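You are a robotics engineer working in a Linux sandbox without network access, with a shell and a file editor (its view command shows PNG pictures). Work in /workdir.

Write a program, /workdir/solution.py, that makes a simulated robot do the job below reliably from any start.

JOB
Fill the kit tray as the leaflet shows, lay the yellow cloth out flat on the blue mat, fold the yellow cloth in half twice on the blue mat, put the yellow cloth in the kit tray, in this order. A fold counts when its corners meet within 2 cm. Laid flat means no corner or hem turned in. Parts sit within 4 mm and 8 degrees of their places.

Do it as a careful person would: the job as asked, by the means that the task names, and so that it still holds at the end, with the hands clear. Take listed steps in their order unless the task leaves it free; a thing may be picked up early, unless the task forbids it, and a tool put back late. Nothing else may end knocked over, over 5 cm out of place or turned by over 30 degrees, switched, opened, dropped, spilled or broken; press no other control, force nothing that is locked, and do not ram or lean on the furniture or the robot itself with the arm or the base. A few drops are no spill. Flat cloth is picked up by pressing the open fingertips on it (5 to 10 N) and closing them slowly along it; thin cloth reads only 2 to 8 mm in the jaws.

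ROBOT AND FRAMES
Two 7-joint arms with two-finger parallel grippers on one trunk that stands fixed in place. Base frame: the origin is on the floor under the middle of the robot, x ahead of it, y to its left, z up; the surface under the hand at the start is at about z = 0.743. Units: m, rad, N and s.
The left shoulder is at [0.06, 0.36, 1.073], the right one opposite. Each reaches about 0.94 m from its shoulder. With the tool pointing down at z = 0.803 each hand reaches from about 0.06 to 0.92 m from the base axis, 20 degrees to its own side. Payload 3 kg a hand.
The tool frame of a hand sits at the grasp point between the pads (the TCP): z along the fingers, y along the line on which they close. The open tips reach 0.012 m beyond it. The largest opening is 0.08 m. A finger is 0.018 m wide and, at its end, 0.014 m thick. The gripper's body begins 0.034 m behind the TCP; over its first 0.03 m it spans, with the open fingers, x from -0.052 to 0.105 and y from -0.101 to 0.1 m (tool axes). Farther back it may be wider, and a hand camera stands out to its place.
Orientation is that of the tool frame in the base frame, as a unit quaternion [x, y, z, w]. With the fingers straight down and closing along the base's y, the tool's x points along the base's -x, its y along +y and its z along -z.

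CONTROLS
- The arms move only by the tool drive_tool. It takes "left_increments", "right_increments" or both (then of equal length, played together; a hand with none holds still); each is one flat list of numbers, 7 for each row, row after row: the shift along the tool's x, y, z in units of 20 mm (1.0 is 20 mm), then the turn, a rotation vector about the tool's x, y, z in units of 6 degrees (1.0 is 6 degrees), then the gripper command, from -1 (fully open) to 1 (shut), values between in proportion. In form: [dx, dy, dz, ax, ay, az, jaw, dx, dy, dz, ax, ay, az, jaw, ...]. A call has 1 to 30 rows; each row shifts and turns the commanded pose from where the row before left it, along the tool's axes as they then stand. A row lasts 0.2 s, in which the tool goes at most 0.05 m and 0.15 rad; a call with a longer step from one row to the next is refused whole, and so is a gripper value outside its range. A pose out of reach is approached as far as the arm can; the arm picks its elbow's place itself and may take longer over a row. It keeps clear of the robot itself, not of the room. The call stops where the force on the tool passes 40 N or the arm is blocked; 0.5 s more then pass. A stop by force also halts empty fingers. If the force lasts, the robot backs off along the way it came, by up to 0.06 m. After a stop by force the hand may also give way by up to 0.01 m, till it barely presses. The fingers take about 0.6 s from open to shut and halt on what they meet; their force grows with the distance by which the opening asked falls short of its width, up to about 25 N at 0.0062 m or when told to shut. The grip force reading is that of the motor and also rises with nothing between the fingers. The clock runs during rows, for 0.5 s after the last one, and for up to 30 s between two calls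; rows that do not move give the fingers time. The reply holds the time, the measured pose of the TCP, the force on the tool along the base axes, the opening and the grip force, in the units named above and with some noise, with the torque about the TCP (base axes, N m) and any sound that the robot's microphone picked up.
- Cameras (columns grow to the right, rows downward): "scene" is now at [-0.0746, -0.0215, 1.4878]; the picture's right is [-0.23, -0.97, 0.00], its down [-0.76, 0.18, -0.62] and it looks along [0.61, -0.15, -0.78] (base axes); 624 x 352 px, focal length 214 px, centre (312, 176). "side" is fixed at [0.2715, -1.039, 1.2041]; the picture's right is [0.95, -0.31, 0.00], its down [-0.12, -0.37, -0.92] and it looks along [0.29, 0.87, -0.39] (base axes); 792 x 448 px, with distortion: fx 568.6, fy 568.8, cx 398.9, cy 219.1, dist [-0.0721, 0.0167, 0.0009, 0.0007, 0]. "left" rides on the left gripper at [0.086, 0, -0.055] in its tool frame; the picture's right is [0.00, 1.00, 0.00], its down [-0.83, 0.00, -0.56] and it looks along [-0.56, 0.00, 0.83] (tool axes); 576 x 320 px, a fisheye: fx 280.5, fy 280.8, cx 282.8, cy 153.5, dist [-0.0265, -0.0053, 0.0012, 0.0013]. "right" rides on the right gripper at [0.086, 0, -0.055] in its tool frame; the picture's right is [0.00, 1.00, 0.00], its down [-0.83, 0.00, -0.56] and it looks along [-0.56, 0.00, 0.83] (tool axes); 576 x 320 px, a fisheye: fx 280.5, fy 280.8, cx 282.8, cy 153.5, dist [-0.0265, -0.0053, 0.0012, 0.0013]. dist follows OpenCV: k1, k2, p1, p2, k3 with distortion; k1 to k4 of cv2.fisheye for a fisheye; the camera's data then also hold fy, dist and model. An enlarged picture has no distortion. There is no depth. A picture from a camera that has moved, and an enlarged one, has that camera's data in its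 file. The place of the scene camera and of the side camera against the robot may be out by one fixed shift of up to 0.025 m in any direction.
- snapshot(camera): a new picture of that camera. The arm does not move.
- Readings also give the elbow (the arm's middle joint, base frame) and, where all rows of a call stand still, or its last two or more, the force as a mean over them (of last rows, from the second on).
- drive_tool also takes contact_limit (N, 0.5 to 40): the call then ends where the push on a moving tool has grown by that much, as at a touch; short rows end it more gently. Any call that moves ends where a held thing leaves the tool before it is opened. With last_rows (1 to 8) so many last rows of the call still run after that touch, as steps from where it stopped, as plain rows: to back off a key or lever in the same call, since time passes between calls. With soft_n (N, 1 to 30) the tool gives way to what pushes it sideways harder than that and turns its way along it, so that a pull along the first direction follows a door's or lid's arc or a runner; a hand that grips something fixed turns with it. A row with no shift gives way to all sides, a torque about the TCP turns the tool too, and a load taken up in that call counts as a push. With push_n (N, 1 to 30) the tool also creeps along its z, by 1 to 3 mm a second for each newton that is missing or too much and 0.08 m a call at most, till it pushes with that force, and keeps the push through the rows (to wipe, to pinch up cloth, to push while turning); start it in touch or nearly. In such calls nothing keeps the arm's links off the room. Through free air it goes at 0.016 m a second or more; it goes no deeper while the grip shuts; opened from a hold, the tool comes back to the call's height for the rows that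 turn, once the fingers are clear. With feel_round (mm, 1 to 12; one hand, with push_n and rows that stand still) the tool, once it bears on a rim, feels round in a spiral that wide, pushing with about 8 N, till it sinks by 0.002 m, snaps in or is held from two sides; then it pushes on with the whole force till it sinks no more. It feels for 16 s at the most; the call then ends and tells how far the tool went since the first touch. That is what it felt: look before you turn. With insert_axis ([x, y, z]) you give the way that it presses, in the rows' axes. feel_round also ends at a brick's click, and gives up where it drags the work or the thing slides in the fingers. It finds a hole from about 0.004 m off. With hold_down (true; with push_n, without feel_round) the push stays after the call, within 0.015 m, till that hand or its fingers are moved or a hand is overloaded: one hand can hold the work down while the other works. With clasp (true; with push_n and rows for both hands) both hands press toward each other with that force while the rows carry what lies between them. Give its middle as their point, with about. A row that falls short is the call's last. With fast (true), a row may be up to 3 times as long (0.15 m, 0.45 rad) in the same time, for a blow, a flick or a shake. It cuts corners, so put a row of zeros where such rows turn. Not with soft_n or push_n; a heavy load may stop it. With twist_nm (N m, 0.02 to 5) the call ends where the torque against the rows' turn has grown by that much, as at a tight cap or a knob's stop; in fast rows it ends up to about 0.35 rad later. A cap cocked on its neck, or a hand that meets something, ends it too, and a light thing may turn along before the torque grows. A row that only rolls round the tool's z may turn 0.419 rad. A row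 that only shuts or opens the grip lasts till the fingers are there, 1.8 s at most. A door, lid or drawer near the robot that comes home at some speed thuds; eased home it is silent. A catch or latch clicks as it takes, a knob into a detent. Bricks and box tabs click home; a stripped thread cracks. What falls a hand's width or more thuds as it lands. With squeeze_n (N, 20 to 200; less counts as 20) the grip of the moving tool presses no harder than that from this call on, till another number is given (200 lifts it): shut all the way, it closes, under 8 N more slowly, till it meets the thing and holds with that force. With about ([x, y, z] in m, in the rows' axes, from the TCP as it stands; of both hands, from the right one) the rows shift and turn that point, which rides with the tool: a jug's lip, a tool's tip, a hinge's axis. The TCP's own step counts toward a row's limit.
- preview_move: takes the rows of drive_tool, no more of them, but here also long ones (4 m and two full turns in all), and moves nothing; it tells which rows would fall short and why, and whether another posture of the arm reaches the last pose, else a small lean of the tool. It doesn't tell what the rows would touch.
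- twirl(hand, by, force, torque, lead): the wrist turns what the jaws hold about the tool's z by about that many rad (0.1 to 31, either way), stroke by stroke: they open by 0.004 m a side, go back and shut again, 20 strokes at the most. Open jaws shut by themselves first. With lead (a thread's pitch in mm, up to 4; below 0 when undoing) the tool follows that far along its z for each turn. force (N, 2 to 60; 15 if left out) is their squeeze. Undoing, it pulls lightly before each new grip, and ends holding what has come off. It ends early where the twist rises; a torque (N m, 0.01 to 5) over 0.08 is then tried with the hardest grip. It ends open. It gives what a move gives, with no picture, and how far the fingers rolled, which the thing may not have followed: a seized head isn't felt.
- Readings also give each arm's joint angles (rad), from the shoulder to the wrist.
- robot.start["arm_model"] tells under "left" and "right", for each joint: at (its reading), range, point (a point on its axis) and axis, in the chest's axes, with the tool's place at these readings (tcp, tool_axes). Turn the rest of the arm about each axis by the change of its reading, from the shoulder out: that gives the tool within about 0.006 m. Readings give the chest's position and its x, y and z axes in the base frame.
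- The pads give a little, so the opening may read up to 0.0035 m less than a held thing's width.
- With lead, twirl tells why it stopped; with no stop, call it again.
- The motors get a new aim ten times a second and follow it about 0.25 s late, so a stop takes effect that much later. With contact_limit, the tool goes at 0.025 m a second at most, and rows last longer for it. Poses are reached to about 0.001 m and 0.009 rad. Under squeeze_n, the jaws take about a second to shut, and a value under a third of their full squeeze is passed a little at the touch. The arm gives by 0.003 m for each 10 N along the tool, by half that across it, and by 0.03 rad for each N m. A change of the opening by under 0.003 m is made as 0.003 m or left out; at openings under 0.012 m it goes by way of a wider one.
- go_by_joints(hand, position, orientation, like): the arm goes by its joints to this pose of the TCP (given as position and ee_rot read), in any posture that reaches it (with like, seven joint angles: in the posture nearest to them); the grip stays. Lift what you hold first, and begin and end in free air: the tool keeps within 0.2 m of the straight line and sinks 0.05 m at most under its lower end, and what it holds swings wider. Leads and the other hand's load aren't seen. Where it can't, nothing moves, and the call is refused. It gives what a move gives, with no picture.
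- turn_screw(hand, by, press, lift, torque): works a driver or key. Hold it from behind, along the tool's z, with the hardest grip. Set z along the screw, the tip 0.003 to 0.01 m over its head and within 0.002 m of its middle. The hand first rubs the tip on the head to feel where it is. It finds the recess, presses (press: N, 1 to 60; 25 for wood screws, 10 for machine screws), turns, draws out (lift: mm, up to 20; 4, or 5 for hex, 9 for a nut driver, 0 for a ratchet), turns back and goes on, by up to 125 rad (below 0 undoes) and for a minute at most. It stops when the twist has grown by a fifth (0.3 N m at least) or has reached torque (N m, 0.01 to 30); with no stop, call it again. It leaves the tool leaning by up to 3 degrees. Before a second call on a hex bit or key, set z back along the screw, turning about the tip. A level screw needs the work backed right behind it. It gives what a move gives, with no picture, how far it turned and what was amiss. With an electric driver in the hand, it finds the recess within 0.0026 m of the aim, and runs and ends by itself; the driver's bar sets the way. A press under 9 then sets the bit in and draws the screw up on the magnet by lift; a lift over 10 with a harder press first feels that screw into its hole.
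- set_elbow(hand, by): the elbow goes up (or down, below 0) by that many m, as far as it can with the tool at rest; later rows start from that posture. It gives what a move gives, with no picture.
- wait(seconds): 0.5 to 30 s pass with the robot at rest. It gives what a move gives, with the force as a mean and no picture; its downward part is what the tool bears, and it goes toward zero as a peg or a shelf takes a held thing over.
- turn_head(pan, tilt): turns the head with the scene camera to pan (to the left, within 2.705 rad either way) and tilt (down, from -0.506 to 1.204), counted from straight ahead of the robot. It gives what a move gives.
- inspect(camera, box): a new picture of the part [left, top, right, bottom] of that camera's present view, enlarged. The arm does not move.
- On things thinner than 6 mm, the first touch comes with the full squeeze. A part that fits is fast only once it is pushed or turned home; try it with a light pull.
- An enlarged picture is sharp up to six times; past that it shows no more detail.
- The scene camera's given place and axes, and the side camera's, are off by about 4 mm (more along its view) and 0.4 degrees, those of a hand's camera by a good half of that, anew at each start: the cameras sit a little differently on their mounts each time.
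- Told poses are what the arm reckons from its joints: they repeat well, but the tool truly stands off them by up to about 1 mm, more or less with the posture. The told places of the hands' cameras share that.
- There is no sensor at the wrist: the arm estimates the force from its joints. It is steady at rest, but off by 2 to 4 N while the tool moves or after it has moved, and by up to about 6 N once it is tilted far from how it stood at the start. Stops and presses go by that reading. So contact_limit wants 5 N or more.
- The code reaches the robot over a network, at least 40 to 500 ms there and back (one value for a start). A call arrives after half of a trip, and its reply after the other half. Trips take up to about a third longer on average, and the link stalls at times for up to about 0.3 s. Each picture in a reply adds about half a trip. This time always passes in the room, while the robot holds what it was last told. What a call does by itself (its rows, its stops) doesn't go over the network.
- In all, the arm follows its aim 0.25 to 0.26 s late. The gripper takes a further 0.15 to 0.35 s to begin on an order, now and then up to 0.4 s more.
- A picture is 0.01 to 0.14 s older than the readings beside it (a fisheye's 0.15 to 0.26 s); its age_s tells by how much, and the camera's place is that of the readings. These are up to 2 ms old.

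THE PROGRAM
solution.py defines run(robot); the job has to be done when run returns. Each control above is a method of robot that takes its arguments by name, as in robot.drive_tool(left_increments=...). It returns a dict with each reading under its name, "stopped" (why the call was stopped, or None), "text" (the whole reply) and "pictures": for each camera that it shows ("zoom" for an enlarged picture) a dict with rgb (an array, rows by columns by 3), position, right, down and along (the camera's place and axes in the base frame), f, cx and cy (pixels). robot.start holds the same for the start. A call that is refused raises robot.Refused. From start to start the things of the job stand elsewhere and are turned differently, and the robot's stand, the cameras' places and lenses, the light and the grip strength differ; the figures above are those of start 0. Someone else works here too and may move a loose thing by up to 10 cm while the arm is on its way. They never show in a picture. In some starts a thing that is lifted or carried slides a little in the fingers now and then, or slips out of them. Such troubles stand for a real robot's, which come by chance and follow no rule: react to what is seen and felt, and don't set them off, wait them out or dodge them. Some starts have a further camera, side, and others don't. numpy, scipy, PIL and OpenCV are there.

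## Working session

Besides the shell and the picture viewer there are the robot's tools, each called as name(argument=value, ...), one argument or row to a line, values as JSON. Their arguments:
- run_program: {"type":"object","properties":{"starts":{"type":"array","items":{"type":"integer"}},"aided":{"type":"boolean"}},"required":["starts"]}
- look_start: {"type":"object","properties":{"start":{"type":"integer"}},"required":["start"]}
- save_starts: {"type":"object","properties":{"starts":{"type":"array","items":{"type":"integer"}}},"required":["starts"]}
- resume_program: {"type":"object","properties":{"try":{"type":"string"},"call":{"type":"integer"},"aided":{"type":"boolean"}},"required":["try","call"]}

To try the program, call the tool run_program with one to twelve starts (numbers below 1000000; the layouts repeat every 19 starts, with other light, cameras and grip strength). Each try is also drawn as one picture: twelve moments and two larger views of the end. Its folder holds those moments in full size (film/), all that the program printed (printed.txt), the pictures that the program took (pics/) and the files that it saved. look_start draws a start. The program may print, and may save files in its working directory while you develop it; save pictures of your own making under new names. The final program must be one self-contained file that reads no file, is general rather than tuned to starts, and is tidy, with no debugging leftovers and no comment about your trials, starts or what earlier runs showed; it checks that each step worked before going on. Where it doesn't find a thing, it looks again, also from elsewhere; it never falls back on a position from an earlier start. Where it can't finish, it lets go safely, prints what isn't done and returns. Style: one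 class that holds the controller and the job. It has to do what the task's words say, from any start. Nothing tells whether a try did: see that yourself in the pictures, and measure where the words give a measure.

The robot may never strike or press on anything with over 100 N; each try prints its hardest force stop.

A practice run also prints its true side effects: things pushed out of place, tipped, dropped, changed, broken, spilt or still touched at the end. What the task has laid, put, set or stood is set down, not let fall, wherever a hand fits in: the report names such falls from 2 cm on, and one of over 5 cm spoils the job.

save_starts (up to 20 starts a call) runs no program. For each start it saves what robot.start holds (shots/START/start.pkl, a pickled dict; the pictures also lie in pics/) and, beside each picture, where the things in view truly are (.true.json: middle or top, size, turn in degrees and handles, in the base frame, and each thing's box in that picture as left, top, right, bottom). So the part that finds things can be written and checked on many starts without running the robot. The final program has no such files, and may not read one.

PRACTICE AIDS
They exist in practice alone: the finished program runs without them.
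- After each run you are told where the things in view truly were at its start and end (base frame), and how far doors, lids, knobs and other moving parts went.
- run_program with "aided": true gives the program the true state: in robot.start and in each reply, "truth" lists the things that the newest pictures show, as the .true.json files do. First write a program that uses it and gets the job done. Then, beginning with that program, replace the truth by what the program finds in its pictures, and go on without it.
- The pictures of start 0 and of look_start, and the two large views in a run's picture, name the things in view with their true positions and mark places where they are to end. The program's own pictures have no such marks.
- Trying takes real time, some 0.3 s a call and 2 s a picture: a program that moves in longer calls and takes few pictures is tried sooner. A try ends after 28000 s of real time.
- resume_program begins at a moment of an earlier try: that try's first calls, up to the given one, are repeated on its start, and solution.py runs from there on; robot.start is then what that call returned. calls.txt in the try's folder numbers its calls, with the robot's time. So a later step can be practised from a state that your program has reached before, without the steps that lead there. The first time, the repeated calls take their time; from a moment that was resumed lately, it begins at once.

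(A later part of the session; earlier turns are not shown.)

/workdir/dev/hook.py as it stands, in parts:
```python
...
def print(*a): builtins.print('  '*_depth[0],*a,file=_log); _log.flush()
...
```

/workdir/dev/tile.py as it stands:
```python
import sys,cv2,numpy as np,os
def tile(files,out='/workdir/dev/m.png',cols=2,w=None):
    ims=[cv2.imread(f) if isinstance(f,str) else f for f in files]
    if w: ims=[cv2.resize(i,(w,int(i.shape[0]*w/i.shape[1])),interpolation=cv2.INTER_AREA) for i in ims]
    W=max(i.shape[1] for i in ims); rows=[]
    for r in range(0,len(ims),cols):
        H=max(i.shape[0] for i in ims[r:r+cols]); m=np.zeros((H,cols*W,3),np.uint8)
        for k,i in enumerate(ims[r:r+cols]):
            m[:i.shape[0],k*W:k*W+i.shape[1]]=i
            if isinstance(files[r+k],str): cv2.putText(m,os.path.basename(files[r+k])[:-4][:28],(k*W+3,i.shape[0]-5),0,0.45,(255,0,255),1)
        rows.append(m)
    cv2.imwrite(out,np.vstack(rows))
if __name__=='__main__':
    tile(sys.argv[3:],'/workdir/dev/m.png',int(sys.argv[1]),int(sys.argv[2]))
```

```bash
cd /workdir; cat dev/cloth.py; echo ------; cat dev/hook.py; echo ------; cat dev/chook.py; echo ------; cat dev/d2.py; echo -----; cat dev/sheet.py
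```

```text
    # ------------------------------------------------------------------ seeing the cloth

    def outline(self, picture, centre):
        """The cloth's outline as points 2 mm apart, anticlockwise; None where no cloth is seen."""
        grid = self.grid(centre, 0.38, 0.001)
        mask = np.uint8(self.plan(picture, grid, CLOTH_TOP, self.tint(picture['rgb'], 'yellow')) > 0.5)
        mask = cv2.morphologyEx(cv2.morphologyEx(mask, cv2.MORPH_CLOSE, np.ones((3, 3))), cv2.MORPH_OPEN, np.ones((3, 3)))
        contours = cv2.findContours(mask, cv2.RETR_EXTERNAL, cv2.CHAIN_APPROX_NONE)[0]
        cells = max(contours, key=cv2.contourArea)[:, 0] if contours else None
        if cells is None or cv2.contourArea(cells) < 3000:
            return None
        points = grid[cells[:, 1], cells[:, 0]]
        points = sum(np.roll(points, k, axis=0) for k in range(-2, 3)) / 5
        points = np.vstack([points, points[:1]])
        run = np.r_[0, np.cumsum(np.linalg.norm(np.diff(points, axis=0), axis=1))]
        points = np.stack([np.interp(np.arange(0, run[-1], 0.002), run, column) for column in points.T], 1)
        return points if cv2.contourArea(np.float32(points), True) > 0 else points[::-1]

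    def see_cloth(self, hand='right', offset=(0.04, 0)):
        spot = self.mat + offset
        return self.outline(self.overview(hand, spot, CLOTH_BOX, 0.52), spot)

    def corner(self, outline, i, span=15):
        """At point i of the outline: the ways along it, forward and back, and the way between them."""
        ahead, back = (self.unit(outline[(i + k) % len(outline)] - outline[i]) for k in (span, -span))
        return ahead, back, self.heading(self.angle(ahead - back) + 90)

    # ------------------------------------------------------------------ handling the cloth

    def holds_cloth(self, *hands):
        return all(self.opening[hand] == 0 and self.width(hand) > 0.0008 for hand in hands)

    def pinch(self, grips, jaws=0.04, push=7, lean=0):
        """Presses open fingertips on the cloth and closes them; grips gives each hand its spot and yaw."""
        def leg(rise, **more):
            return {hand: dict(at=[*spot, TOUCH - MAT + self.floor(spot) + rise], yaw=yaw, pitch=lean, **more)
                    for hand, (spot, yaw) in grips.items()}

        self.move({hand: self.raised(hand, 0.84) for hand in grips}, leg(0.09, jaws=jaws), leg(0.03), step=0.05)
        self.move(dict(leg(0.012), step=0.01), dict(leg(0.003), step=0.004))
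        still = {hand: {} for hand in grips}
        self.move(dict(still, rows=6), {hand: dict(jaws=0.0) for hand in grips}, rest=3, push_n=push)
        self.move({hand: self.raised(hand, TOUCH + 0.03) for hand in grips}, step=0.015)
        return self.holds_cloth(*grips)

    def release(self, *hands, jaws=0.035):
        self.move({hand: dict(jaws=jaws) for hand in hands}, rest=1)
        self.move({hand: self.raised(hand, 0.85) for hand in hands}, step=0.025)

    def pair(self, middle, apart, z, direction=90, **more):
        """A leg for both hands side by side; direction is the way from the right one to the left one."""
        half = self.heading(direction) * apart / 2
        return {'left': dict(at=[*middle + half, z], yaw=direction - 180, **more),
                'right': dict(at=[*middle - half, z], yaw=direction, **more)}

    def apart(self):
        return float(np.linalg.norm(self.aim['left'][0] - self.aim['right'][0]))

    def grab_heap(self, outline):
        """Takes the bunched cloth with the left hand, near the end that lies toward the mat."""
        middle = outline.mean(axis=0)
        along = np.linalg.svd(outline - middle, full_matrices=False)[2][0]
        yaw = self.nearest(self.angle(along), EASY_YAW['left'])
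        self.move({'left': dict(at=[*middle, 0.87], yaw=yaw, pitch=0, jaws=0.055)},
                  {'left': dict(at=[*middle, self.floor(middle) + 0.03]), 'step': 0.02}, {'left': dict(jaws=0.0)}, rest=2)
        self.move({'left': self.raised('left', 0.85)})
        return self.holds_cloth('left')

    def trail(self):
        """Lets the cloth hang from the left hand and draws it out over the mat, to the left."""
        x, y = self.mat + [-0.09, 0]
        self.move({'left': self.raised('left', 0.95)}, {'left': dict(at=[x, y - 0.05, 1.2])}, rest=2)
        self.move({'left': dict(at=[x, y - 0.05, 1.16])}, {'left': dict(at=[x, y + 0.22, 0.83])},
                  {'left': dict(at=[x, y + 0.30, 0.775])}, step=0.03)
        return self.holds_cloth('left')

    def hang_taut(self, middle, z, limit):
        """Lifts the cloth in both hands and draws them apart till it is just taut."""
        apart = max(self.apart() - 0.03, 0.14)
        self.move({hand: self.raised(hand, 0.9) for hand in HANDS}, self.pair(middle, apart, z, pitch=0), rest=2)
        if not self.holds_cloth(*HANDS):
            return None
        if not self.move(self.pair(middle, max(limit, apart), z), step=0.003, contact_limit=5):
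            self.move(self.pair(middle, self.apart() - 0.016, z))
        return self.apart() if self.holds_cloth(*HANDS) else None

    def lay(self, end, way, apart, length, z):
        """Draws the hanging cloth out over the mat, along x, till the hands are at the end."""
        arc = ((length + 0.03, length + 0.015), (length - 0.03, length - 0.015), (0.05, 0.04), (0, z - TOUCH))
        self.move(*[self.pair(end - [way * back, 0], apart, TOUCH + rise) for back, rise in arc], step=0.03)
        return self.holds_cloth(*HANDS)

    def unfold(self):
        self.use('left')
        outline = self.see_cloth('left', (0.1, 0.3))
        self.grab_heap(outline)
        self.trail()
        self.release('left', jaws=0.06)
        self.use('right')
        outline = self.see_cloth(offset=(0, 0.08))
        self.use('left')
        i = int(np.argmin(outline[:, 1]))
        inward = self.corner(outline, i)[2]
        if not self.pinch({'left': (outline[i] + 0.025 * inward, self.nearest(self.angle(inward) + 90, -20))}, 0.045):
            return False
        self.trail()
        outline = self.see_cloth(offset=(0, 0.03))
        held = self.position('left')[:2]
        reach = np.linalg.norm(outline - held, axis=1)
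        i = int(np.argmax(reach * (outline[:, 1] < held[1])))
        j = max((i + 35) % len(outline), (i - 35) % len(outline), key=lambda j: reach[j])
        inward = self.corner(outline, j, 5)[2]
        if not self.pinch({'right': (outline[j] + 0.016 * inward, self.nearest(self.angle(inward) + 90, 50))}):
            return False
        apart = self.hang_taut(self.mat + [0.04, 0.04], 1.05, 0.40)
        if apart is None or not self.lay(self.mat + [-0.15, 0.04], -1, apart, 0.25, 0.775):
            return False
        self.release('right')
        outline = self.see_cloth()
        held = self.position('left')[:2]
        i = int(np.argmax(outline[:, 0]))
        ahead, back, inward = self.corner(outline, i)
        if not self.pinch({'right': (outline[i] + 0.025 * inward, self.nearest(self.angle(ahead) + 90, 50))}):
            return False
        apart = self.hang_taut(self.mat + [0.04, 0.02], 1.08, 0.28)
        if apart is None or not self.lay(self.mat + [-0.16, 0.02], -1, apart, 0.29, 0.763):
            return False
        self.release(*HANDS)
        return True

    def corners(self, outline):
        """The outline's points that stand out most to the near right, far right, far left and near left."""
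        turn = self.nearest(cv2.minAreaRect(np.float32(outline))[2], 0, 90)
        return [int(np.argmax(outline @ self.heading(turn + angle))) for angle in (-135, -45, 45, 135)]

    def relay(self, outline, way, side_inset=0.022, hem_inset=0.014):
        """Lifts the cloth by its two far (way 1) or near (way -1) corners and draws it out anew."""
        right, left = outline[self.corners(outline)][[1, 2] if way > 0 else [0, 3]]
        direction = self.angle(left - right)
        along, inward = self.heading(direction), self.heading(direction + 90 * way)
        grips = {'left': (left - side_inset * along + hem_inset * inward, direction - 180),
                 'right': (right + side_inset * along + hem_inset * inward, direction)}
        if not self.pinch(grips, 0.035):
            return False
        end = self.mat + [0.135 * way - 0.025, 0.02]
        apart = self.hang_taut(end - [0.24 * way, 0], 1.08, SIDE - 2 * side_inset - 0.005)
        if apart is None or not self.lay(end, way, apart, 0.29, 0.761):
            return False
        self.release(*HANDS)
        return True

    def smooth(self, outline, way, drag=0.02, inset=0.016):
        """Presses on the two far or near corners and wipes them outward and apart."""
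        right, left = outline[self.corners(outline)][[1, 2] if way > 0 else [0, 3]]
        direction = self.angle(left - right)
        out = self.heading(direction - 90 * way)
        middle, apart = (left + right) / 2 - inset * out, np.linalg.norm(left - right) - 2 * inset
        wide = SIDE - inset
        self.move({hand: self.raised(hand, 0.83) for hand in HANDS}, self.pair(middle, apart, 0.83, direction, pitch=0, jaws=0.0),
                  self.pair(middle, apart, TOUCH + 0.025, direction), step=0.05)
        self.move(dict(self.pair(middle, apart, TOUCH + 0.01, direction), step=0.01), self.pair(middle, apart, TOUCH + 0.001, direction), step=0.004)
        self.move({'left': {}, 'right': {}, 'rows': 5}, self.pair(middle + drag * out, (apart + wide) / 2, TOUCH + 0.001, direction),
                  self.pair(middle + drag * out, wide, TOUCH + 0.001, direction), step=0.004, push_n=6)
        self.move({hand: self.raised(hand, 0.83) for hand in HANDS})
------


import builtins, functools, traceback, pickle, time as _time
_log=open('log.txt','w'); _depth=[0]
def print(*a): builtins.print('  '*_depth[0],*a,file=_log); _log.flush()
def _f(v):
    if isinstance(v,np.ndarray): return str(np.round(v,4).tolist()) if v.size<14 else f'arr{v.shape}'
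    if isinstance(v,(float,np.floating)): return '%.4g'%v
    if isinstance(v,dict): return 'pic' if 'rgb' in v else '{'+','.join(f'{k}:{_f(x)}' for k,x in v.items())+'}'
    if isinstance(v,(list,tuple)): return '('+','.join(_f(x) for x in v)+')' if len(v)<12 else f'list{len(v)}'
    return 'fn' if callable(v) else str(v)
def trace(*names):
    for n in names:
        raw=Job.__dict__[n]; static=isinstance(raw,staticmethod); f=raw.__func__ if static else raw
        def w(self,*a,_f0=f,_n=n,_s=static,**k):
            print(f'{_n}',*map(_f,a),f"t={self.state['time']:.0f} c={self.ncall}"); _depth[0]+=1
            try: r=_f0(*a,**k) if _s else _f0(self,*a,**k)
            finally: _depth[0]-=1
            if r is not None: print(f' {_n} ->',_f(r))
            return r
        setattr(Job,n,w)
Job.ncall=0
_call=Job.call
def call(self,name,**k):
    r=_call(self,name,**k); self.ncall+=name!='preview_move'
    if name not in('snapshot','inspect') and (r.get('stopped') or 'push_n' in k or 'contact_limit' in k):
        hs=[h for h in HANDS if h+'_increments' in k]
        print('~',self.ncall,{a:b for a,b in k.items() if 'incr' not in a},(r['stopped'] or '')[:75],*[f"{h[0]}{r[h+'_position']} F{r[h+'_contact_force']} w{r[h+'_gripper_width']}" for h in hs])
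        if 'feel_round' in k: print(r['text'][:400])
    return r
Job.call=call
_move=Job.move
def move(self,*l,**k):
    r=_move(self,*l,**k)
    if not r and not self.state['stopped']: print('SHORT',_f(l[-1]),self.state['left_position'],self.state['right_position'])
    return r
Job.move=move
_peak=Job.peak
def peak(s,g):
    r=_peak(s,g); print('peak',_f(r)); return r
Job.peak=staticmethod(peak)
def truth(J,name,key=None):
    tr=J.state.get('truth') or []
    for t in (tr['things'] if isinstance(tr,dict) else tr):
        if t['name'].startswith(name) and (key is None or key in t): return t
def run(robot):
    J=Job(robot); t0=_time.time()
    try: dev(J)
    except Exception: _depth[0]=0; print(traceback.format_exc()); builtins.print('EXC',traceback.format_exc()[-200:])
    print('end t',J.state['time'],'calls',J.ncall,'real',round(_time.time()-t0))
------

Job.nv=0; Job.tag=''
def spread(t):
    k=np.array(t['own_corners'])[:,:2]; D=np.linalg.norm(k[:,None]-k[None],axis=2)
    return [round(D[i,j]*1000) for i,j in((0,1),(2,3),(1,2),(0,3),(0,2),(1,3))]
_outline=Job.outline
def outline(self,pic,centre,*a,**k):
    r=_outline(self,pic,centre,*a,**k); t=truth(self,'yellow cloth'); c=self.mat+[0,0.04] if abs(centre[1]-self.mat[1])<0.2 else centre
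    self.dc=c; g=self.grid(c,0.27,0.001); im=np.ascontiguousarray(np.uint8(np.clip(self.plan(pic,g,CLOTH_TOP),0,255))[::-1,::-1,::-1])
    if t:
        for i,kk in enumerate(t['own_corners']): q=px(self,kk); cv2.circle(im,q,4,(0,0,255),1); cv2.putText(im,str(i),(q[0]+6,q[1]),0,0.9,(0,0,255),2)
    area=0 if r is None else cv2.contourArea(np.float32(r))/0.09
    self.nv+=1; cv2.putText(im,f"{self.nv} {self.tag} {area:.2f}",(5,32),0,1.1,(255,255,255),2); self.im=im; cv2.imwrite(f'v{self.nv:02d}.png',im)
    print(f'VIEW {self.nv} {self.tag} c={self.ncall} area {area:.3f}',t and (t['lies_open'],spread(t),t['top_z'],t['own_corners']))
    pickle.dump(dict(outline=r,truth=t,mat=self.mat,pic={**pic,'rgb':np.uint8(np.clip(pic['rgb'],0,255))}),open(f'o{self.nv:02d}.pkl','wb'))
    return r
Job.outline=outline
def px(J,k): return (int((J.dc[1]+0.27-k[1])*1000),int((J.dc[0]+0.27-k[0])*1000))
_pinch=Job.pinch
def pinch(self,grips,jaws=0.04,*a,**k):
    if self.nv:
        for h,(p,yaw) in grips.items(): d=self.heading(yaw+90)*jaws/2; cv2.line(self.im,px(self,p-d),px(self,p+d),(0,255,0),3)
        cv2.imwrite(f'v{self.nv:02d}.png',self.im)
    r=_pinch(self,grips,jaws,*a,**k); print('pinch ->',r,[self.width(h) for h in grips]); return r
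Job.pinch=pinch
def clear_parts(J):
    P=[truth(J,c+(' tape' if c==TAPE else ' service')) for c in PARTS]
    J.use('right'); J.find_mat(); J.tray=J.mat+[-0.03,-0.345]; J.seats={'yellow':J.tray+[0.11,-0.0145]}
    J.calibrate('right',[*J.seats['yellow'],RACK],lambda p,g:J.seat_score(p,'yellow',g),90); J.use('left')
    J.cloth_cells=np.zeros((0,2)); J.parts={c:np.array(t['centre'][:2]) for c,t in zip(PARTS,P) if t}
    for i,c in enumerate(list(J.parts)):
        p=J.parts[c]; yaw=J.free_yaw('left',c); del J.parts[c]; z=0.76 if c==TAPE else 0.774; q=J.mat+[-0.17+0.06*i,0.64]
        L=lambda p,z,**k:{'left':dict(at=[*p,z],**k)}
        J.move(L(p,0.86,yaw=yaw,pitch=0,jaws=0.08 if c==TAPE else 0.044),dict(L(p,z),step=0.03),{'left':dict(jaws=0)},step=0.05,rest=2)
        J.move(L(p,0.85),L(q,0.85,yaw=-90),L(q,z+0.006),{'left':dict(jaws=0.08)},L(q,0.87),step=0.05)
    print('STATE',dict(mat=J.mat.tolist(),shift=J.camera_shift['right'].tolist(),gain=J.gain['right'].tolist()))
def restore(J,st):
    J.mat=np.array(st['mat']); J.tray=J.mat+[-0.03,-0.345]; J.tray_turn=0; J.camera_shift['right']=np.array(st['shift']); J.gain['right']=np.array(st['gain']); J.balanced['right']=True
------
trace('unfold','relay','smooth','hang_taut','lay','trail','grab_heap')
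def dev(J):
    clear_parts(J)
    ok=J.unfold(); J.release(*HANDS); J.use('right'); J.tag='T1'; o=J.see_cloth()
    if not ok: return
    J.relay(o,1); J.release(*HANDS); J.use('right'); J.tag='T2'; o=J.see_cloth()
    J.smooth(o,-1); J.use('right'); J.tag='S1'; o=J.see_cloth()
    J.smooth(o,1); J.use('right'); J.tag='S2'; o=J.see_cloth()
-----
import sys,glob,cv2,numpy as np,re
run=sys.argv[1]; w=int(sys.argv[2]); sel=sys.argv[3] if len(sys.argv)>3 else ':'; per=int(sys.argv[4]) if len(sys.argv)>4 else 1
only=sys.argv[5].split(',') if len(sys.argv)>5 else None
rows=[]
for d in sorted(glob.glob(f'/workdir/runs/{run}_start*'),key=lambda d:int(d.split('start')[-1])):
    if only and d.split('start')[-1] not in only: continue
    fs=sorted(glob.glob(d+'/v*.png'))
    fs=eval(f'fs[{sel}]') if ':' in sel else [fs[int(i)] for i in sel.split(',') if -len(fs)<=int(i)<len(fs)]
    ims=[cv2.resize(cv2.imread(f),(w,w),interpolation=cv2.INTER_AREA) for f in fs] or [np.zeros((w,w,3),np.uint8)]
    cv2.putText(ims[0],d.split('start')[-1],(3,w-6),0,0.6,(255,0,255),2); rows.append(np.hstack(ims))
W=max(r.shape[1] for r in rows); rows=[np.pad(r,((0,2),(0,W-r.shape[1]+4),(0,0))) for r in rows]
rows+=[np.zeros_like(rows[0])]*(-len(rows)%per)
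cv2.imwrite('/workdir/dev/m.png',np.vstack([np.hstack(rows[i:i+per]) for i in range(0,len(rows),per)]))
```

```bash
cd /workdir; sed -n 60,237p dev/base.py | cut -c1-220; cat dev/e4.py | cut -c1-240; grep -h VIEW runs/024_start0/log.txt | cut -c1-300
```

```text
    d=np.asarray(P,float)-pic['position']; x,y,z=d@pic['right'],d@pic['down'],d@pic['along']
    if pic.get('model')=='fisheye':
        r=np.hypot(x,y)+1e-9; t=np.arctan2(r,z); k=pic['dist']; t=t*(1+k[0]*t**2+k[1]*t**4+k[2]*t**6+k[3]*t**8)
        return np.stack([pic['cx']+pic['f']*t*x/r,pic['cy']+pic['fy']*t*y/r],-1)
    z=np.maximum(z,1e-6)
    return np.stack([pic['cx']+pic['f']*x/z,pic['cy']+pic['f']*y/z],-1)
def topview(pic,c,half=0.27,res=0.001,z=0.745):
    n=int(2*half/res); a=half-(np.arange(n)+0.5)*res
    X,Y=np.meshgrid(c[0]+a,c[1]+a,indexing='ij')
    uv=project(pic,np.stack([X,Y,X*0+z],-1)).astype(np.float32)
    return cv2.remap(pic['rgb'],uv[...,0]-0.5,uv[...,1]-0.5,cv2.INTER_LINEAR)
class X(B):
    def __init__(s,robot):
        super().__init__(robot); s.k=0
        s.mat=np.array(s.truth('blue mat')['top']); s.zt=0.7555
    def park(s,h,w=0.08): return ([0.45,s.mat[1]+(0.42 if h=='left' else -0.38),1.05],down(),w)
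    def top(s,h,tag,c=None):
        c=s.mat if c is None else c
        s.go({h:([c[0]-0.05,c[1],1.10],down(0,-22))},hold=2)
        pic=s.snap(h,[130,0,436,240]); t=s.truth('yellow cloth')
        im=np.ascontiguousarray(topview(pic,c))
        for i,k in enumerate(t['own_corners']):
            q=(int((c[1]+0.27-k[1])*1000),int((c[0]+0.27-k[0])*1000)); cv2.circle(im,q,4,(255,0,0),1); cv2.putText(im,str(i),(q[0]+6,q[1]),0,0.6,(255,0,0),2)
        cv2.putText(im,f"{tag} {t['lies_open']}",(5,20),0,0.7,(255,255,255),2)
        s.k+=1; cv2.imwrite(f'v{s.k:02d}.png',im[...,::-1]); print(tag,s.st['time'],t['own_corners'],t['lies_open'],t['top_z']); return t
    def side(s,tag,p,half=0.27):
        sc=s.snap('scene'); u=project(sc,p); r=half/np.linalg.norm(p-sc['position'])*sc['f']
        box=[int(np.clip(v,0,m)) for v,m in zip([u[0]-r,u[1]-r,u[0]+r,u[1]+r],[624,352,624,352])]
        pic=s.snap('scene',box); t=s.truth('yellow cloth'); im=np.ascontiguousarray(pic['rgb'])
        for i,k in enumerate(t['own_corners']):
            q=tuple(int(v) for v in project(pic,k)); cv2.circle(im,q,3,(255,0,0),1); cv2.putText(im,str(i),(q[0]+6,q[1]),0,0.5,(255,0,0),1)
        cv2.putText(im,tag,(140,20),0,0.7,(255,0,0),2)
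        s.k+=1; cv2.imwrite(f'v{s.k:02d}.png',cv2.resize(im[:,136:488,::-1],(540,540))); print(tag,s.st['time'],t['own_corners']); return t
    def pinch(s,G,w=0.04,z=None,push=6):
        z=s.zt if z is None else z
        s.go({h:([*g[:2],0.83],down(g[2]),w) for h,g in G.items()},{h:([*g[:2],z+0.012],) for h,g in G.items()},{'step':0.004,**{h:([*g[:2],z+0.002],) for h,g in G.items()}})
        s.go({'n':4,**{h:() for h in G}},{'n':8,**{h:(None,None,0.0) for h in G}},hold=2,push_n=push); s.show('pinch')
        for h in G: s.sync(h)
def nearyaw(a,pref,period=180): return pref+(a-pref+period/2)%period-period/2
import builtins
_log=open('log.txt','w')
def print(*a):
    builtins.print(*a,file=_log); _log.flush()
def ymask(im):
    f=cv2.GaussianBlur(im.astype(np.float32),(0,0),1.0); R,G,Bl=f[...,0],f[...,1],f[...,2]
    m=(((G-Bl)/(G+5)>0.42)&(G>0.55*R)).astype(np.uint8)
    m=cv2.morphologyEx(m,cv2.MORPH_CLOSE,np.ones((3,3),np.uint8))
    cs,_=cv2.findContours(m,cv2.RETR_EXTERNAL,cv2.CHAIN_APPROX_NONE)
    return max(cs,key=cv2.contourArea)[:,0,:]
def resample(P,ds=0.002):
    P=np.vstack([P,P[:1]]); d=np.r_[0,np.cumsum(np.linalg.norm(np.diff(P,axis=0),axis=1))]
    t=np.arange(0,d[-1],ds); Q=np.stack([np.interp(t,d,P[:,0]),np.interp(t,d,P[:,1])],1)
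    a=np.sum(Q[:,0]*np.roll(Q[:,1],-1)-Q[:,1]*np.roll(Q[:,0],-1))
    return Q if a>0 else Q[::-1]
def unit(v): return v/np.linalg.norm(v,axis=-1,keepdims=True)
def ang(v): return np.degrees(np.arctan2(v[1],v[0]))
class Y(X):
    def look(s,h,tag,c=None,half=0.30):
        c=s.mat+[0,0.05,0] if c is None else c
        s.go({h:([s.mat[0]-0.05,c[1]-0.05,1.13],down(0,-22))},hold=2)
        pic=s.snap(h,[110,0,456,240]); t=s.truth('yellow cloth')
        im=np.ascontiguousarray(topview(pic,c,half)); C=ymask(im)
        P=resample(np.stack([c[0]+half-(C[:,1]+0.5)*0.001,c[1]+half-(C[:,0]+0.5)*0.001],1))
        s.px=lambda k:(int((c[1]+half-k[1])*1000),int((c[0]+half-k[0])*1000))
        for i,k in enumerate(t['own_corners']):
            q=s.px(k); cv2.circle(im,q,4,(255,0,0),1); cv2.putText(im,str(i),(q[0]+6,q[1]),0,0.7,(255,0,0),2)
        cv2.putText(im,f"{tag} {t['lies_open']}",(60,24),0,0.8,(255,255,255),2)
        s.k+=1; s.im=im; s.mark(); print(tag,s.st['time'],t['own_corners'],t['lies_open'],t['top_z']); return t,P
    def mark(s,g=None,w=0.04):
        if g is not None:
            d=np.array([np.cos(np.radians(g[2]+90)),np.sin(np.radians(g[2]+90))])*w/2
            cv2.line(s.im,s.px(g[:2]-d),s.px(g[:2]+d),(0,255,0),2)
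        cv2.imwrite(f'v{s.k:02d}.png',s.im[...,::-1])
    def pinch(s,G,w=0.04,z=None,push=7,n=3):
        z=s.zt if z is None else z
        s.go({h:([*g[:2],0.84],down(g[2]),w) for h,g in G.items()},{h:([*g[:2],z+0.012],) for h,g in G.items()},{'step':0.004,**{h:([*g[:2],z+0.003],) for h,g in G.items()}})
        s.go({'n':6,**{h:() for h in G}},{'n':n,**{h:(None,None,0.0) for h in G}},hold=1,push_n=push); s.show('pinch')
        for h in G: s.sync(h)
    def shake(s,hs,d,n=3):
        P={h:s.aim[h][0] for h in hs}; legs=[]
        for i in range(n):
            legs+=[{'n':1,**{h:(P[h]+d,) for h in hs}},{'n':1,**{h:(P[h],) for h in hs}}]
        s.go(*legs,hold=6,fast=True)
    def stretch(s,dmax):
        s.go({'left':(),'right':(),'n':3}); f0=s.st['right_contact_force'][1]-s.st['left_contact_force'][1]
        while True:
            pl,pr=s.aim['left'][0],s.aim['right'][0]
            if pl[1]-pr[1]>dmax: break
            s.go({'left':(pl+[0,0.005,0],),'right':(pr-[0,0.005,0],),'n':1},hold=2)
            f=(s.st['right_contact_force'][1]-s.st['left_contact_force'][1]-f0)/2
            print('stretch',round(s.pos('left')[1]-s.pos('right')[1],4),round(f,1),s.st['left_gripper_width'],s.st['right_gripper_width'])
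            if f>4: break
        return s.pos('left')[1]-s.pos('right')[1]
def corner_at(P,i,k=10):
    a,b=unit(P[(i+k)%len(P)]-P[i]),unit(P[i-k]-P[i]); return a,b,unit(a+b)
def yaw_of(R): 
    x=R.apply([-1,0,0]); return ang(x)
def inner(k,i,j):
    "unit vectors at corner i: toward corner j, and inward across that hem"
    u=unit((k[j]-k[i])[:2]); n=np.array([-u[1],u[0]])
    return u,n*np.sign(n@(k.mean(0)-k[i])[:2])
def layarc(L,extra=0.04,zend=0.008):
    "list of (forward, height of the tips) for laying a hanging length L"
    return [(0,L+0.02),(0.015,L-0.005),(L*0.5,L*0.62),(L*0.85,L*0.28),(L+extra*0.5,0.02),(L+extra,zend)]
def layarc(L,extra=0.02,zend=0.006):
    "list of (forward, height of the tips) for laying a hanging length L; forward 0 is the end"
    P=[(0,L+0.015),(0.045,L-0.008),(0.085,L-0.03),(0.085+(L-0.05),0.02),(0.085+L-0.05+extra,zend)]
    return [(f-P[-1][0],z) for f,z in P]
def dirv(a): return np.array([np.cos(np.radians(a)),np.sin(np.radians(a))])
def pair(c,a,d,z,lean=0,w=None):
    "a: direction from the right hand to the left one"
    u=dirv(a); return {'left':([*(c[:2]+u*d/2),z],down(a-180,lean),w),'right':([*(c[:2]-u*d/2),z],down(a,lean),w)}
def ppinch(b,c,a,d,w,push,z,lean=0):
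    b.go(pair(c,a,d+0.06,0.88,lean,w),pair(c,a,d,0.80,lean),pair(c,a,d,z+0.012,lean),{'step':0.004,**pair(c,a,d,z+0.003,lean)}); b.show('over')
    b.go({'n':8,'left':(),'right':()},{'n':1,'left':(None,None,0.0),'right':(None,None,0.0)},hold=2,push_n=push); b.show('pinch')
    b.sync('left');b.sync('right')
def spread(t):
    k=np.array(t['own_corners'])[:,:2]; D=np.linalg.norm(k[:,None]-k[None],axis=2)
    return [round(D[i,j]*1000) for i,j in((0,1),(2,3),(1,2),(0,3),(0,2),(1,3))]
def sidecam(b,tag,p,half=0.2,cam='side'):
    sc=b.robot.start['pictures'].get(cam) if hasattr(b,'_sc') is False else None
    if not hasattr(b,'_sc'): b._sc=b.snap(cam)
    sc=dict(b._sc); sc.pop('model',None); H,W=sc['rgb'].shape[:2]
    p=np.array(p,float); u=project(sc,p); r=half/np.linalg.norm(p-sc['position'])*sc['f']
    box=[int(np.clip(v,0,m)) for v,m in zip([u[0]-r,u[1]-r*0.565,u[0]+r,u[1]+r*0.565],[W,H,W,H])]
    pic=b.snap(cam,box); t=b.truth('yellow cloth'); im=np.ascontiguousarray(pic['rgb'])
    cv2.putText(im,tag,(10,24),0,0.8,(255,0,0),2)
    b.k+=1; cv2.imwrite(f's{b.k:02d}.png',im[...,::-1]); print(tag,b.st['time'],t and t['own_corners'],t and spread(t)); return t
def smooth(b,kl,kr,out,drag=0.03,apart=0.012,z=0.7565,inset=0.018):
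    "kl, kr: corners; out: +1 drags to +x"
    a=ang(kl-kr); f=dirv(a-90)*out; c=(kl+kr)/2-f*inset; d=np.linalg.norm(kl-kr)-2*inset
    b.go(pair(c,a,d,0.82,0,0.0),pair(c,a,d,z+0.01),{'step':0.004,**pair(c,a,d,z+0.002)},{'step':0.001,**pair(c,a,d,z-0.001)},hold=2); b.show('press')
    b.go(pair(c,a,d+2*apart,z-0.001),pair(c+f*drag,a,d+2*apart,z-0.001),step=0.006); b.show('end')
    b.go(pair(c+f*drag,a,d+2*apart,0.83))
def track(b,tag,e,f):
    k=np.array(b.truth('yellow cloth')['own_corners']); n=np.array([-f[1],f[0]])
    print(tag,'hand %4d %4d |'%(((b.pos('right')+b.pos('left'))[:2]/2-e)@f*1000,(b.pos('right')[2]-0.755)*1000),*['%4d %4d %3d |'%((p[:2]-e)@f*1000,(p[:2]-e)@n*1000,(p[2]-0.743)*1000) for p in k])
def dense(arc,ds=0.025):
    out=[arc[0]]
    for p,q in zip(arc,arc[1:]):
        p,q=np.array(p),np.array(q); n=max(1,int(np.ceil(np.linalg.norm(q-p)/ds))); out+=[tuple(p+(q-p)*i/n) for i in range(1,n+1)]
    return out
def smooth(b,kl,kr,out,drag=0.02,apart=0.016,z=0.7565,inset=0.016,push=6):
    "kl, kr: corners; out: +1 drags to +x"
    a=ang(kl-kr); f=dirv(a-90)*out; c=(kl+kr)/2-f*inset; d=np.linalg.norm(kl-kr)-2*inset; D=0.30-2*inset+apart
    b.go(pair(c,a,d,0.82,0,0.0),pair(c,a,d,z+0.01),{'step':0.004,**pair(c,a,d,z+0.001)})
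    b.go({'n':5,'left':(),'right':()},pair(c+f*drag,a,(d+D)/2,z+0.001),pair(c+f*drag,a,D,z+0.001),step=0.004,push_n=push); b.show('end')
    b.sync('left'); b.sync('right')
    b.go(pair(c+f*drag,a,D,0.83))
def layarc(L,extra=0.02,zend=0.006):
    P=[(0,L+0.012),(0.04,L-0.006),(0.075,L-0.028),(0.075+(L-0.048),0.02),(0.075+L-0.048+extra,zend)]
    return [(f-P[-1][0],z) for f,z in P]
def jawshot(b,h,tag,box=(183,150,383,300)):
    pic=b.snap(h,list(box)); im=np.ascontiguousarray(pic['rgb']); t=b.truth('yellow cloth')
    cv2.putText(im,tag,(5,30),0,1,(255,0,0),2); b.k+=1; cv2.imwrite(f's{b.k:02d}.png',im[...,::-1]); return np.array(t['own_corners'])
def hpinch(b,h,p,R,w,push,z,n=1):
    b.go({h:([*p[:2],z+0.012],R,w)},{'step':0.004,h:([*p[:2],z+0.002],)})
    b.go({'n':6,h:()},{'n':n,h:(None,None,0.0)},hold=3,push_n=push); b.sync(h); b.show('pinch '+h)
def hems(P):
    "centre of the strip, direction from spine to loose side (about 45), width in the middle"
    (cx,cy),(s1,s2),th=cv2.minAreaRect((P*1000).astype(np.float32)); print(s1,s2,th)
    a=nearyaw(th if s1<s2 else th+90,90); c=np.array([cx,cy])/1000; u=dirv(a); v=dirv(a-90)
    mid=P[np.abs((P-c)@v)<0.025]; s=(mid-c)@u; hi,lo=np.median(s[s>0]),np.median(s[s<0])
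    return c+u*(hi+lo)/2,a,hi-lo
def fold2(b,P,w=0.04,lean=12):
    m=b.mat; c,a,W=hems(P); print('W',W); d=W-2*0.0103; f=dirv(a-90); track(b,'start',c,f)
    b.go(pair(c,a,0.35,0.95,lean,w),pair(c,a,d+0.04,0.85,lean),pair(c,a,d,0.79,lean),pair(c,a,d,0.769,lean),{'step':0.004,**pair(c,a,d,0.760,lean)})
    b.go({'n':6,'left':(),'right':()},push_n=8); b.sync('left'); b.sync('right'); jawshot(b,'left','down'); jawshot(b,'right','down'); b.show('down')
    b.go({'n':1,'left':(None,None,0.0),'right':(None,None,0.0)},hold=3,push_n=8); b.sync('left'); b.sync('right'); b.show('shut'); track(b,'shut',c,f); jawshot(b,'left','shut'); jawshot(b,'right','shut')
    b.go(pair(c,a,d,0.80,lean),step=0.01); jawshot(b,'left','lifted'); L=0.138
    a1=45; f=dirv(a1-90); e=m[:2]+[0.0,0.0]+f*0.07; arc=layarc(L)
    b.go(pair(c,a,d,0.92,lean),pair(e+f*arc[0][0],a1,d,0.92,lean),hold=5,step=0.02); sidecam(b,'hang',[*(e+f*arc[0][0]),0.85],0.2); b.show('hang'); track(b,'hang',e,f)
    for i,(s,z) in enumerate(dense(arc)):
        b.go(pair(e+f*s,a1,d,0.7585+z,lean),step=0.008); track(b,'lay',e,f)
        if i in(4,): sidecam(b,'lay',[*(e+f*-0.1),0.8],0.2)
    b.go(pair(e,a1,d,0.7645,lean,w=0.025),pair(e,a1,d+0.02,0.88,lean),{'left':b.park('left')},step=0.02); track(b,'end',e,f)
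    b.go({'right':(None,None,0.06)})
    t,P=b.look('right','fold2',c=m); print(spread(t)); sidecam(b,'fold2',[*(e+f*-0.07),0.75],0.15)
def run(robot):
    b=Y(robot); t0=time.time(); m=b.mat; y=m[1]+0.03
    k=np.array(b.truth('yellow cloth')['own_corners']); u=unit((k[2]-k[1])[:2]); n=unit((k[0]-k[1])[:2])
    g=np.r_[k[1,:2]+u*0.015+n*0.012,nearyaw(ang(u),90)]
    b.pinch({'right':g},w=0.035); d=0.2
    two=lambda x,z:{'left':([x,y+d/2,z],),'right':([x,y-d/2,z],)}
    x=m[0]+0.05
    b.go({'left':([x,y+d/2,1.1],down(-90)),'right':([x,y-d/2,1.1],down(90))},hold=2,step=0.03)
    d=b.stretch(0.30)-0.012; b.go(two(x,1.1)); t=b.side('taut',np.array([x,y,0.97]))
    b.go(two(m[0]+0.15,1.04),two(m[0]-0.08,0.80),two(m[0]-0.13,0.762),{'right':(None,None,0.035),'left':(None,None,0.035),'n':1},two(m[0]-0.13,0.9),{'left':b.park('left')},step=0.03)
    t,P=b.look('right','lay4',c=m)
    k=np.array(t['own_corners']); G={}
    for h,i,j in (('left',3,0),('right',0,3)):
        u,n=inner(k,i,j); G[h]=np.r_[k[i,:2]+u*0.015+n*0.012,nearyaw(ang(u),-90 if h=='left' else 90)]; b.mark(G[h],0.035)
    b.pinch(G,w=0.035); d=np.linalg.norm(G['left'][:2]-G['right'][:2])-0.01
    b.go({'left':([x,y+d/2,1.1],down(-90)),'right':([x,y-d/2,1.1],down(90))},hold=2,step=0.03)
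    d=b.stretch(0.30)-0.012; b.go(two(x,1.1)); t=b.side('taut',np.array([x,y,0.97]))
    b.snap('left',[170,120,400,320]); b.snap('right',[170,120,400,320])
    b.go(two(m[0]+0.15,1.04),two(m[0]-0.08,0.80),two(m[0]-0.13,0.762),{'right':(None,None,0.035),'left':(None,None,0.035),'n':1},two(m[0]-0.13,0.9),{'left':b.park('left')},step=0.03)
    t,P=b.look('right','lay5',c=m)
    print('real',time.time()-t0)
   VIEW 1  c=21 area 0.210 (0.22, [79, 158, 178, 121, 253, 84], 0.801, [[0.717, 0.244, 0.742], [0.683, 0.173, 0.741], [0.669, -0.004, 0.744], [0.754, 0.129, 0.755]])
   VIEW 2  c=30 area 0.326 (0.36, [117, 247, 57, 150, 102, 267], 0.783, [[0.537, 0.039, 0.744], [0.523, -0.077, 0.748], [0.477, -0.043, 0.746], [0.569, 0.186, 0.741]])
   VIEW 3  c=39 area 0.392 (0.46, [179, 132, 146, 189, 117, 278], 0.777, [[0.405, 0.033, 0.744], [0.518, 0.172, 0.758], [0.522, 0.026, 0.744], [0.533, -0.106, 0.744]])
   VIEW 4  c=51 area 0.385 (0.43, [222, 152, 260, 240, 107, 273], 0.78, [[0.637, -0.084, 0.744], [0.452, 0.038, 0.755], [0.592, -0.181, 0.754], [0.45, -0.235, 0.751]])
 VIEW 5 T1 c=63 area 0.212 (0.25, [82, 63, 182, 64, 118, 119], 0.799, [[0.699, 0.023, 0.744], [0.709, 0.104, 0.741], [0.6, -0.042, 0.744], [0.636, 0.01, 0.744]])
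```

```bash
cd /workdir; python3 dev/sheet.py 024 200 : 1; python3 - <<'E'
import pickle,glob
o=pickle.load(open(sorted(glob.glob('/workdir/runs/024_start0/o*.pkl'))[-1],'rb')); print(o['truth'])
E
```

```text
{'name': 'yellow cloth', 'centre': [0.661, 0.013, 0.762], 'corners': [[0.567, 0.01, 0.744], [0.646, -0.075, 0.757], [0.743, 0.093, 0.748], [0.723, 0.118, 0.754]], 'top_z': 0.799, 'own_corners': [[0.699, 0.023, 0.744], [0.709, 0.104, 0.741], [0.6, -0.042, 0.744], [0.636, 0.01, 0.744]], 'lies_open': 0.25}
```

View /workdir/dev/m.png

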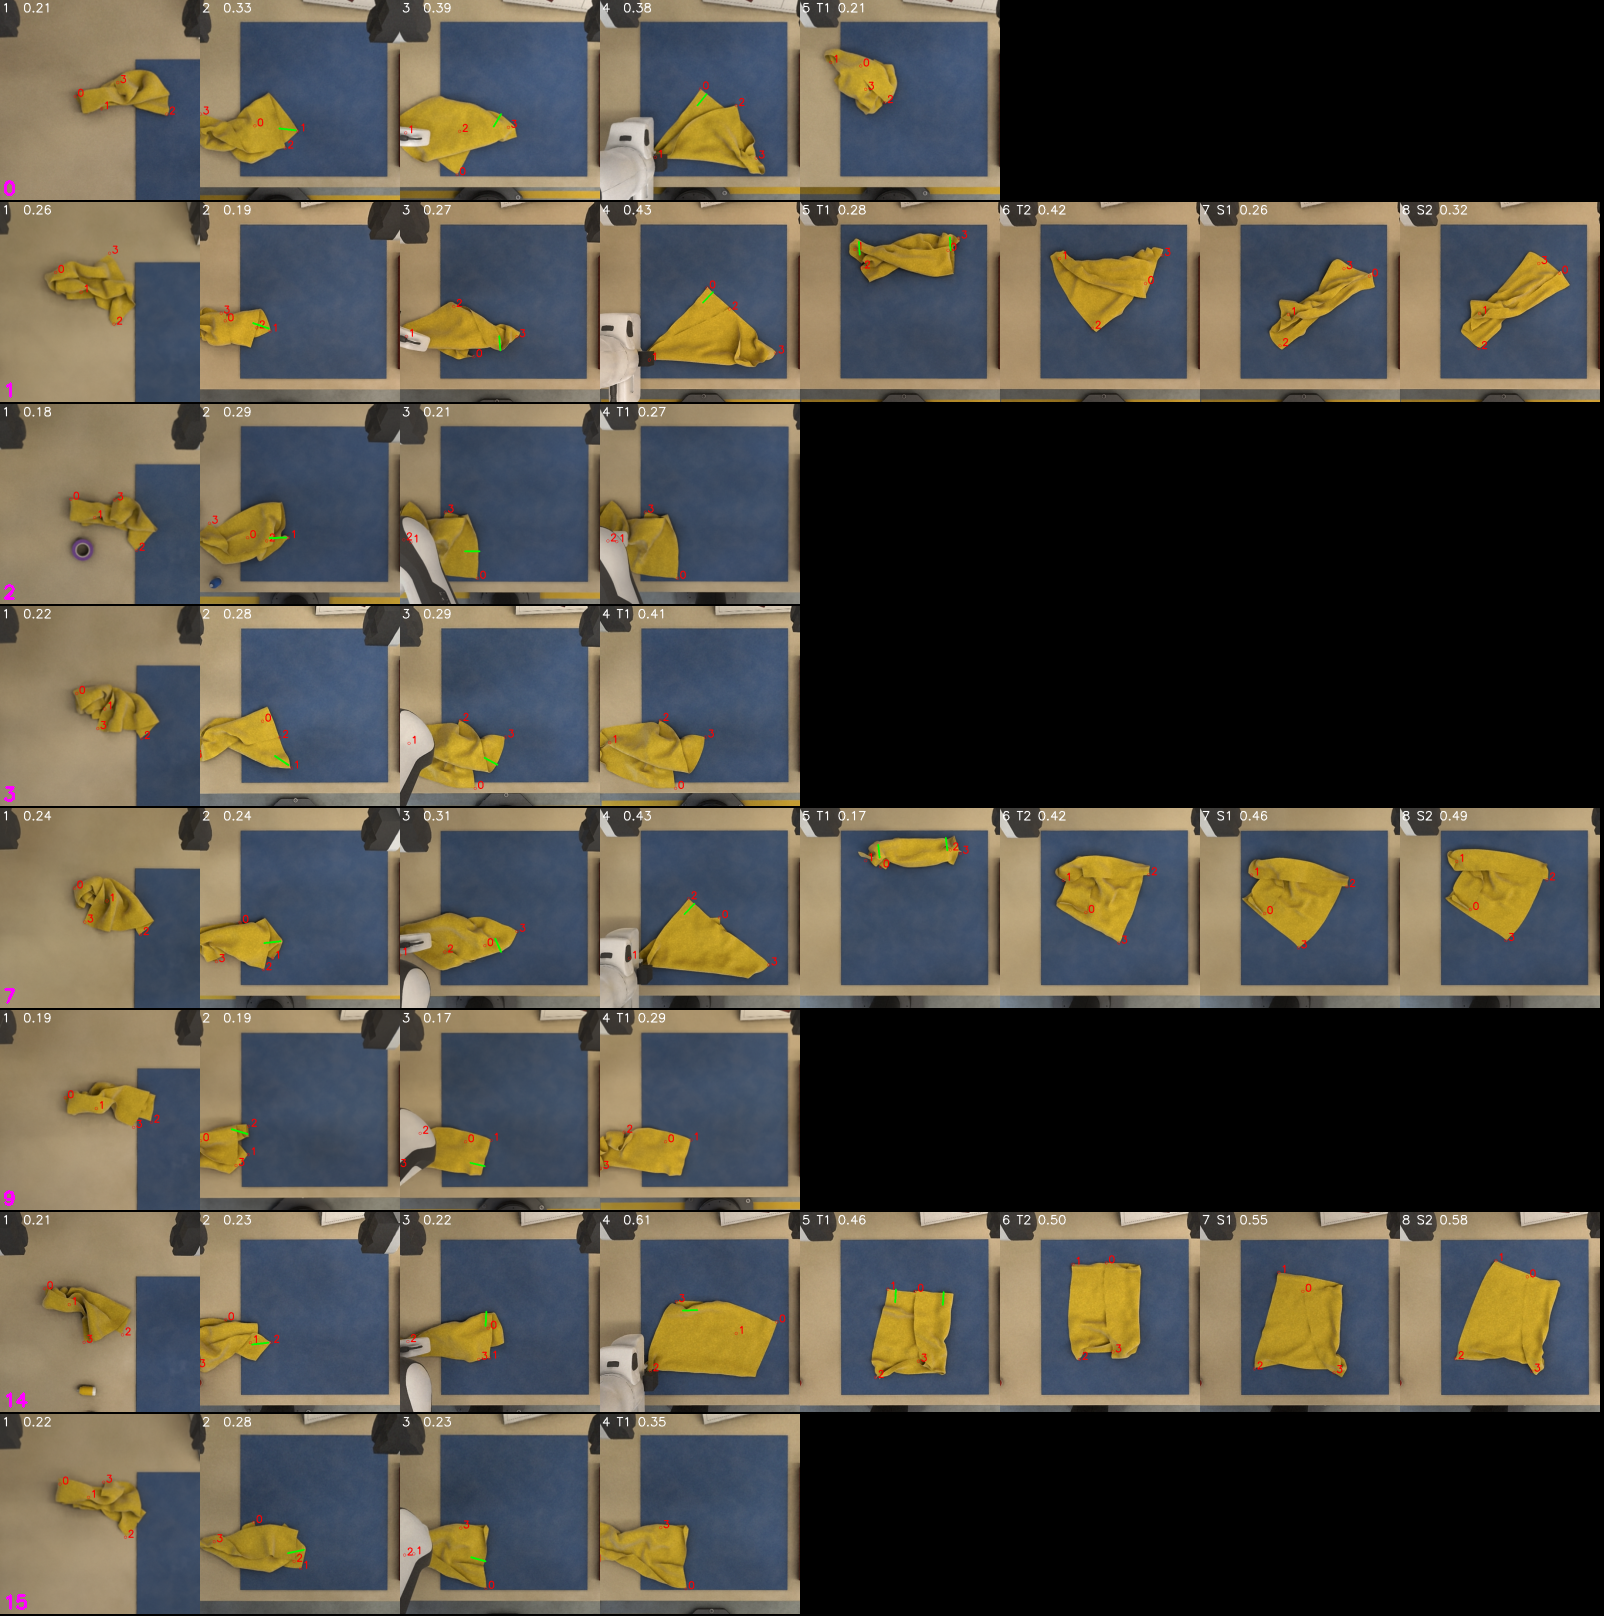

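```bash
cd /workdir; ls runs/024_start9 runs/024_start9/film | head -40; tail -22 runs/024_start9/log.txt | cut -c1-260; tail -12 runs/024_start0/log.txt | cut -c1-300; python3 dev/tile.py 2 620 $(ls runs/024_start9/film/* | tail -5 | head -2)
```

```text
runs/024_start9:
calls.txt
film
film.png
log.txt
o01.pkl
o02.pkl
o03.pkl
o04.pkl
pics
printed.txt
solution.py
v01.png
v02.png
v03.png
v04.png

runs/024_start9/film:
00_0s.png
01_18s.png
02_35s.png
03_46s.png
04_58s.png
05_68s.png
06_80s.png
07_97s.png
08_110s.png
09_132s.png
10_151s.png
11_164s.png
 peak ([0.6417, -0.3283],1.507)
 peak ([0.6376, -0.3272],1.412)
 STATE {'mat': [0.5601999759674072, 0.033699989318847656], 'shift': [0.00044468954194169075, -0.0020681509540850795, 0.0002999468833904281], 'gain': [0.9615384615384616, 0.9958646616541352, 0.9902912621359224]}
 unfold t=80 c=19
   VIEW 1  c=21 area 0.195 (0.22, [89, 50, 154, 202, 242, 113], 0.805, [[0.693, 0.427, 0.741], [0.664, 0.343, 0.741], [0.627, 0.194, 0.744], [0.613, 0.242, 0.741]])
   grab_heap arr(326, 2) t=84 c=21
    grab_heap -> True
   trail t=93 c=23
    trail -> True
   VIEW 2  c=30 area 0.192 (0.19, [134, 111, 77, 117, 136, 44], 0.795, [[0.477, 0.342, 0.742], [0.439, 0.213, 0.744], [0.516, 0.212, 0.745], [0.41, 0.246, 0.756]])
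   ~ 34 {'push_n': 7}  l[0.501, 0.236, 0.7573] F[-1.0, 3.0, 6.7] w0.0065
   pinch -> True [0.003]
   trail t=134 c=35
    trail -> True
   VIEW 3  c=39 area 0.175 (0.3, [69, 109, 193, 196, 125, 263], 0.789, [[0.474, 0.166, 0.744], [0.478, 0.097, 0.744], [0.497, 0.289, 0.741], [0.407, 0.35, 0.789]])
   SHORT {right:{at:(0.4125,0.134,0.7865),yaw:-13.35,pitch:0}} [0.47, 0.3334, 0.7747] [0.4594, 0.0936, 1.0302]
   SHORT {right:{at:(0.4125,0.134,0.7595),yaw:-13.35,pitch:0},step:0.004} [0.47, 0.3333, 0.7747] [0.4593, 0.0935, 1.03]
   ~ 42 {'push_n': 7}  r[0.4592, 0.0936, 1.0289] F[0.8, -1.5, 0.8] w0.04
   pinch -> False [0.0]
  unfold -> False
 VIEW 4 T1 c=48 area 0.288 (0.3, [69, 117, 182, 190, 115, 257], 0.786, [[0.474, 0.166, 0.744], [0.479, 0.097, 0.744], [0.5, 0.278, 0.741], [0.402, 0.342, 0.785]])
 end t 163.0 calls 48 real 206
     ~ 45 {'contact_limit': 5} stopped in row 7 (left hand): the force on the tool changed by as much as w l[0.6467, 0.0466, 1.0499] F[1.2, -2.3, -1.1] w0.0023 r[0.6475, -0.2109, 1.0496] F[0.6, -1.6, 0.5] w0.0028
    hang_taut -> 0.2415
   lay [0.457, -0.0827] -1 0.2415 0.25 0.775 t=146 c=46
    lay -> True
   VIEW 4  c=51 area 0.385 (0.43, [222, 152, 260, 240, 107, 273], 0.78, [[0.637, -0.084, 0.744], [0.452, 0.038, 0.755], [0.592, -0.181, 0.754], [0.45, -0.235, 0.751]])
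   ~ 54 {'push_n': 7}  r[0.607, -0.088, 0.7565] F[-1.2, -1.7, 6.9] w0.0026
   pinch -> True [0.0024]
   hang_taut [0.647, -0.1027] 1.08 0.28 t=170 c=55
     ~ 57 {'contact_limit': 5} stopped in row 14 (left hand): the force on the tool changed by as much as  l[0.6468, 0.0173, 1.0809] F[2.1, -2.7, -2.3] w0.0023 r[0.6469, -0.2219, 1.0802] F[2.0, -1.4, -0.1] w0.0
  unfold -> False
 VIEW 5 T1 c=63 area 0.212 (0.25, [82, 63, 182, 64, 118, 119], 0.799, [[0.699, 0.023, 0.744], [0.709, 0.104, 0.741], [0.6, -0.042, 0.744], [0.636, 0.01, 0.744]])
 end t 186.2 calls 63 real 290
```

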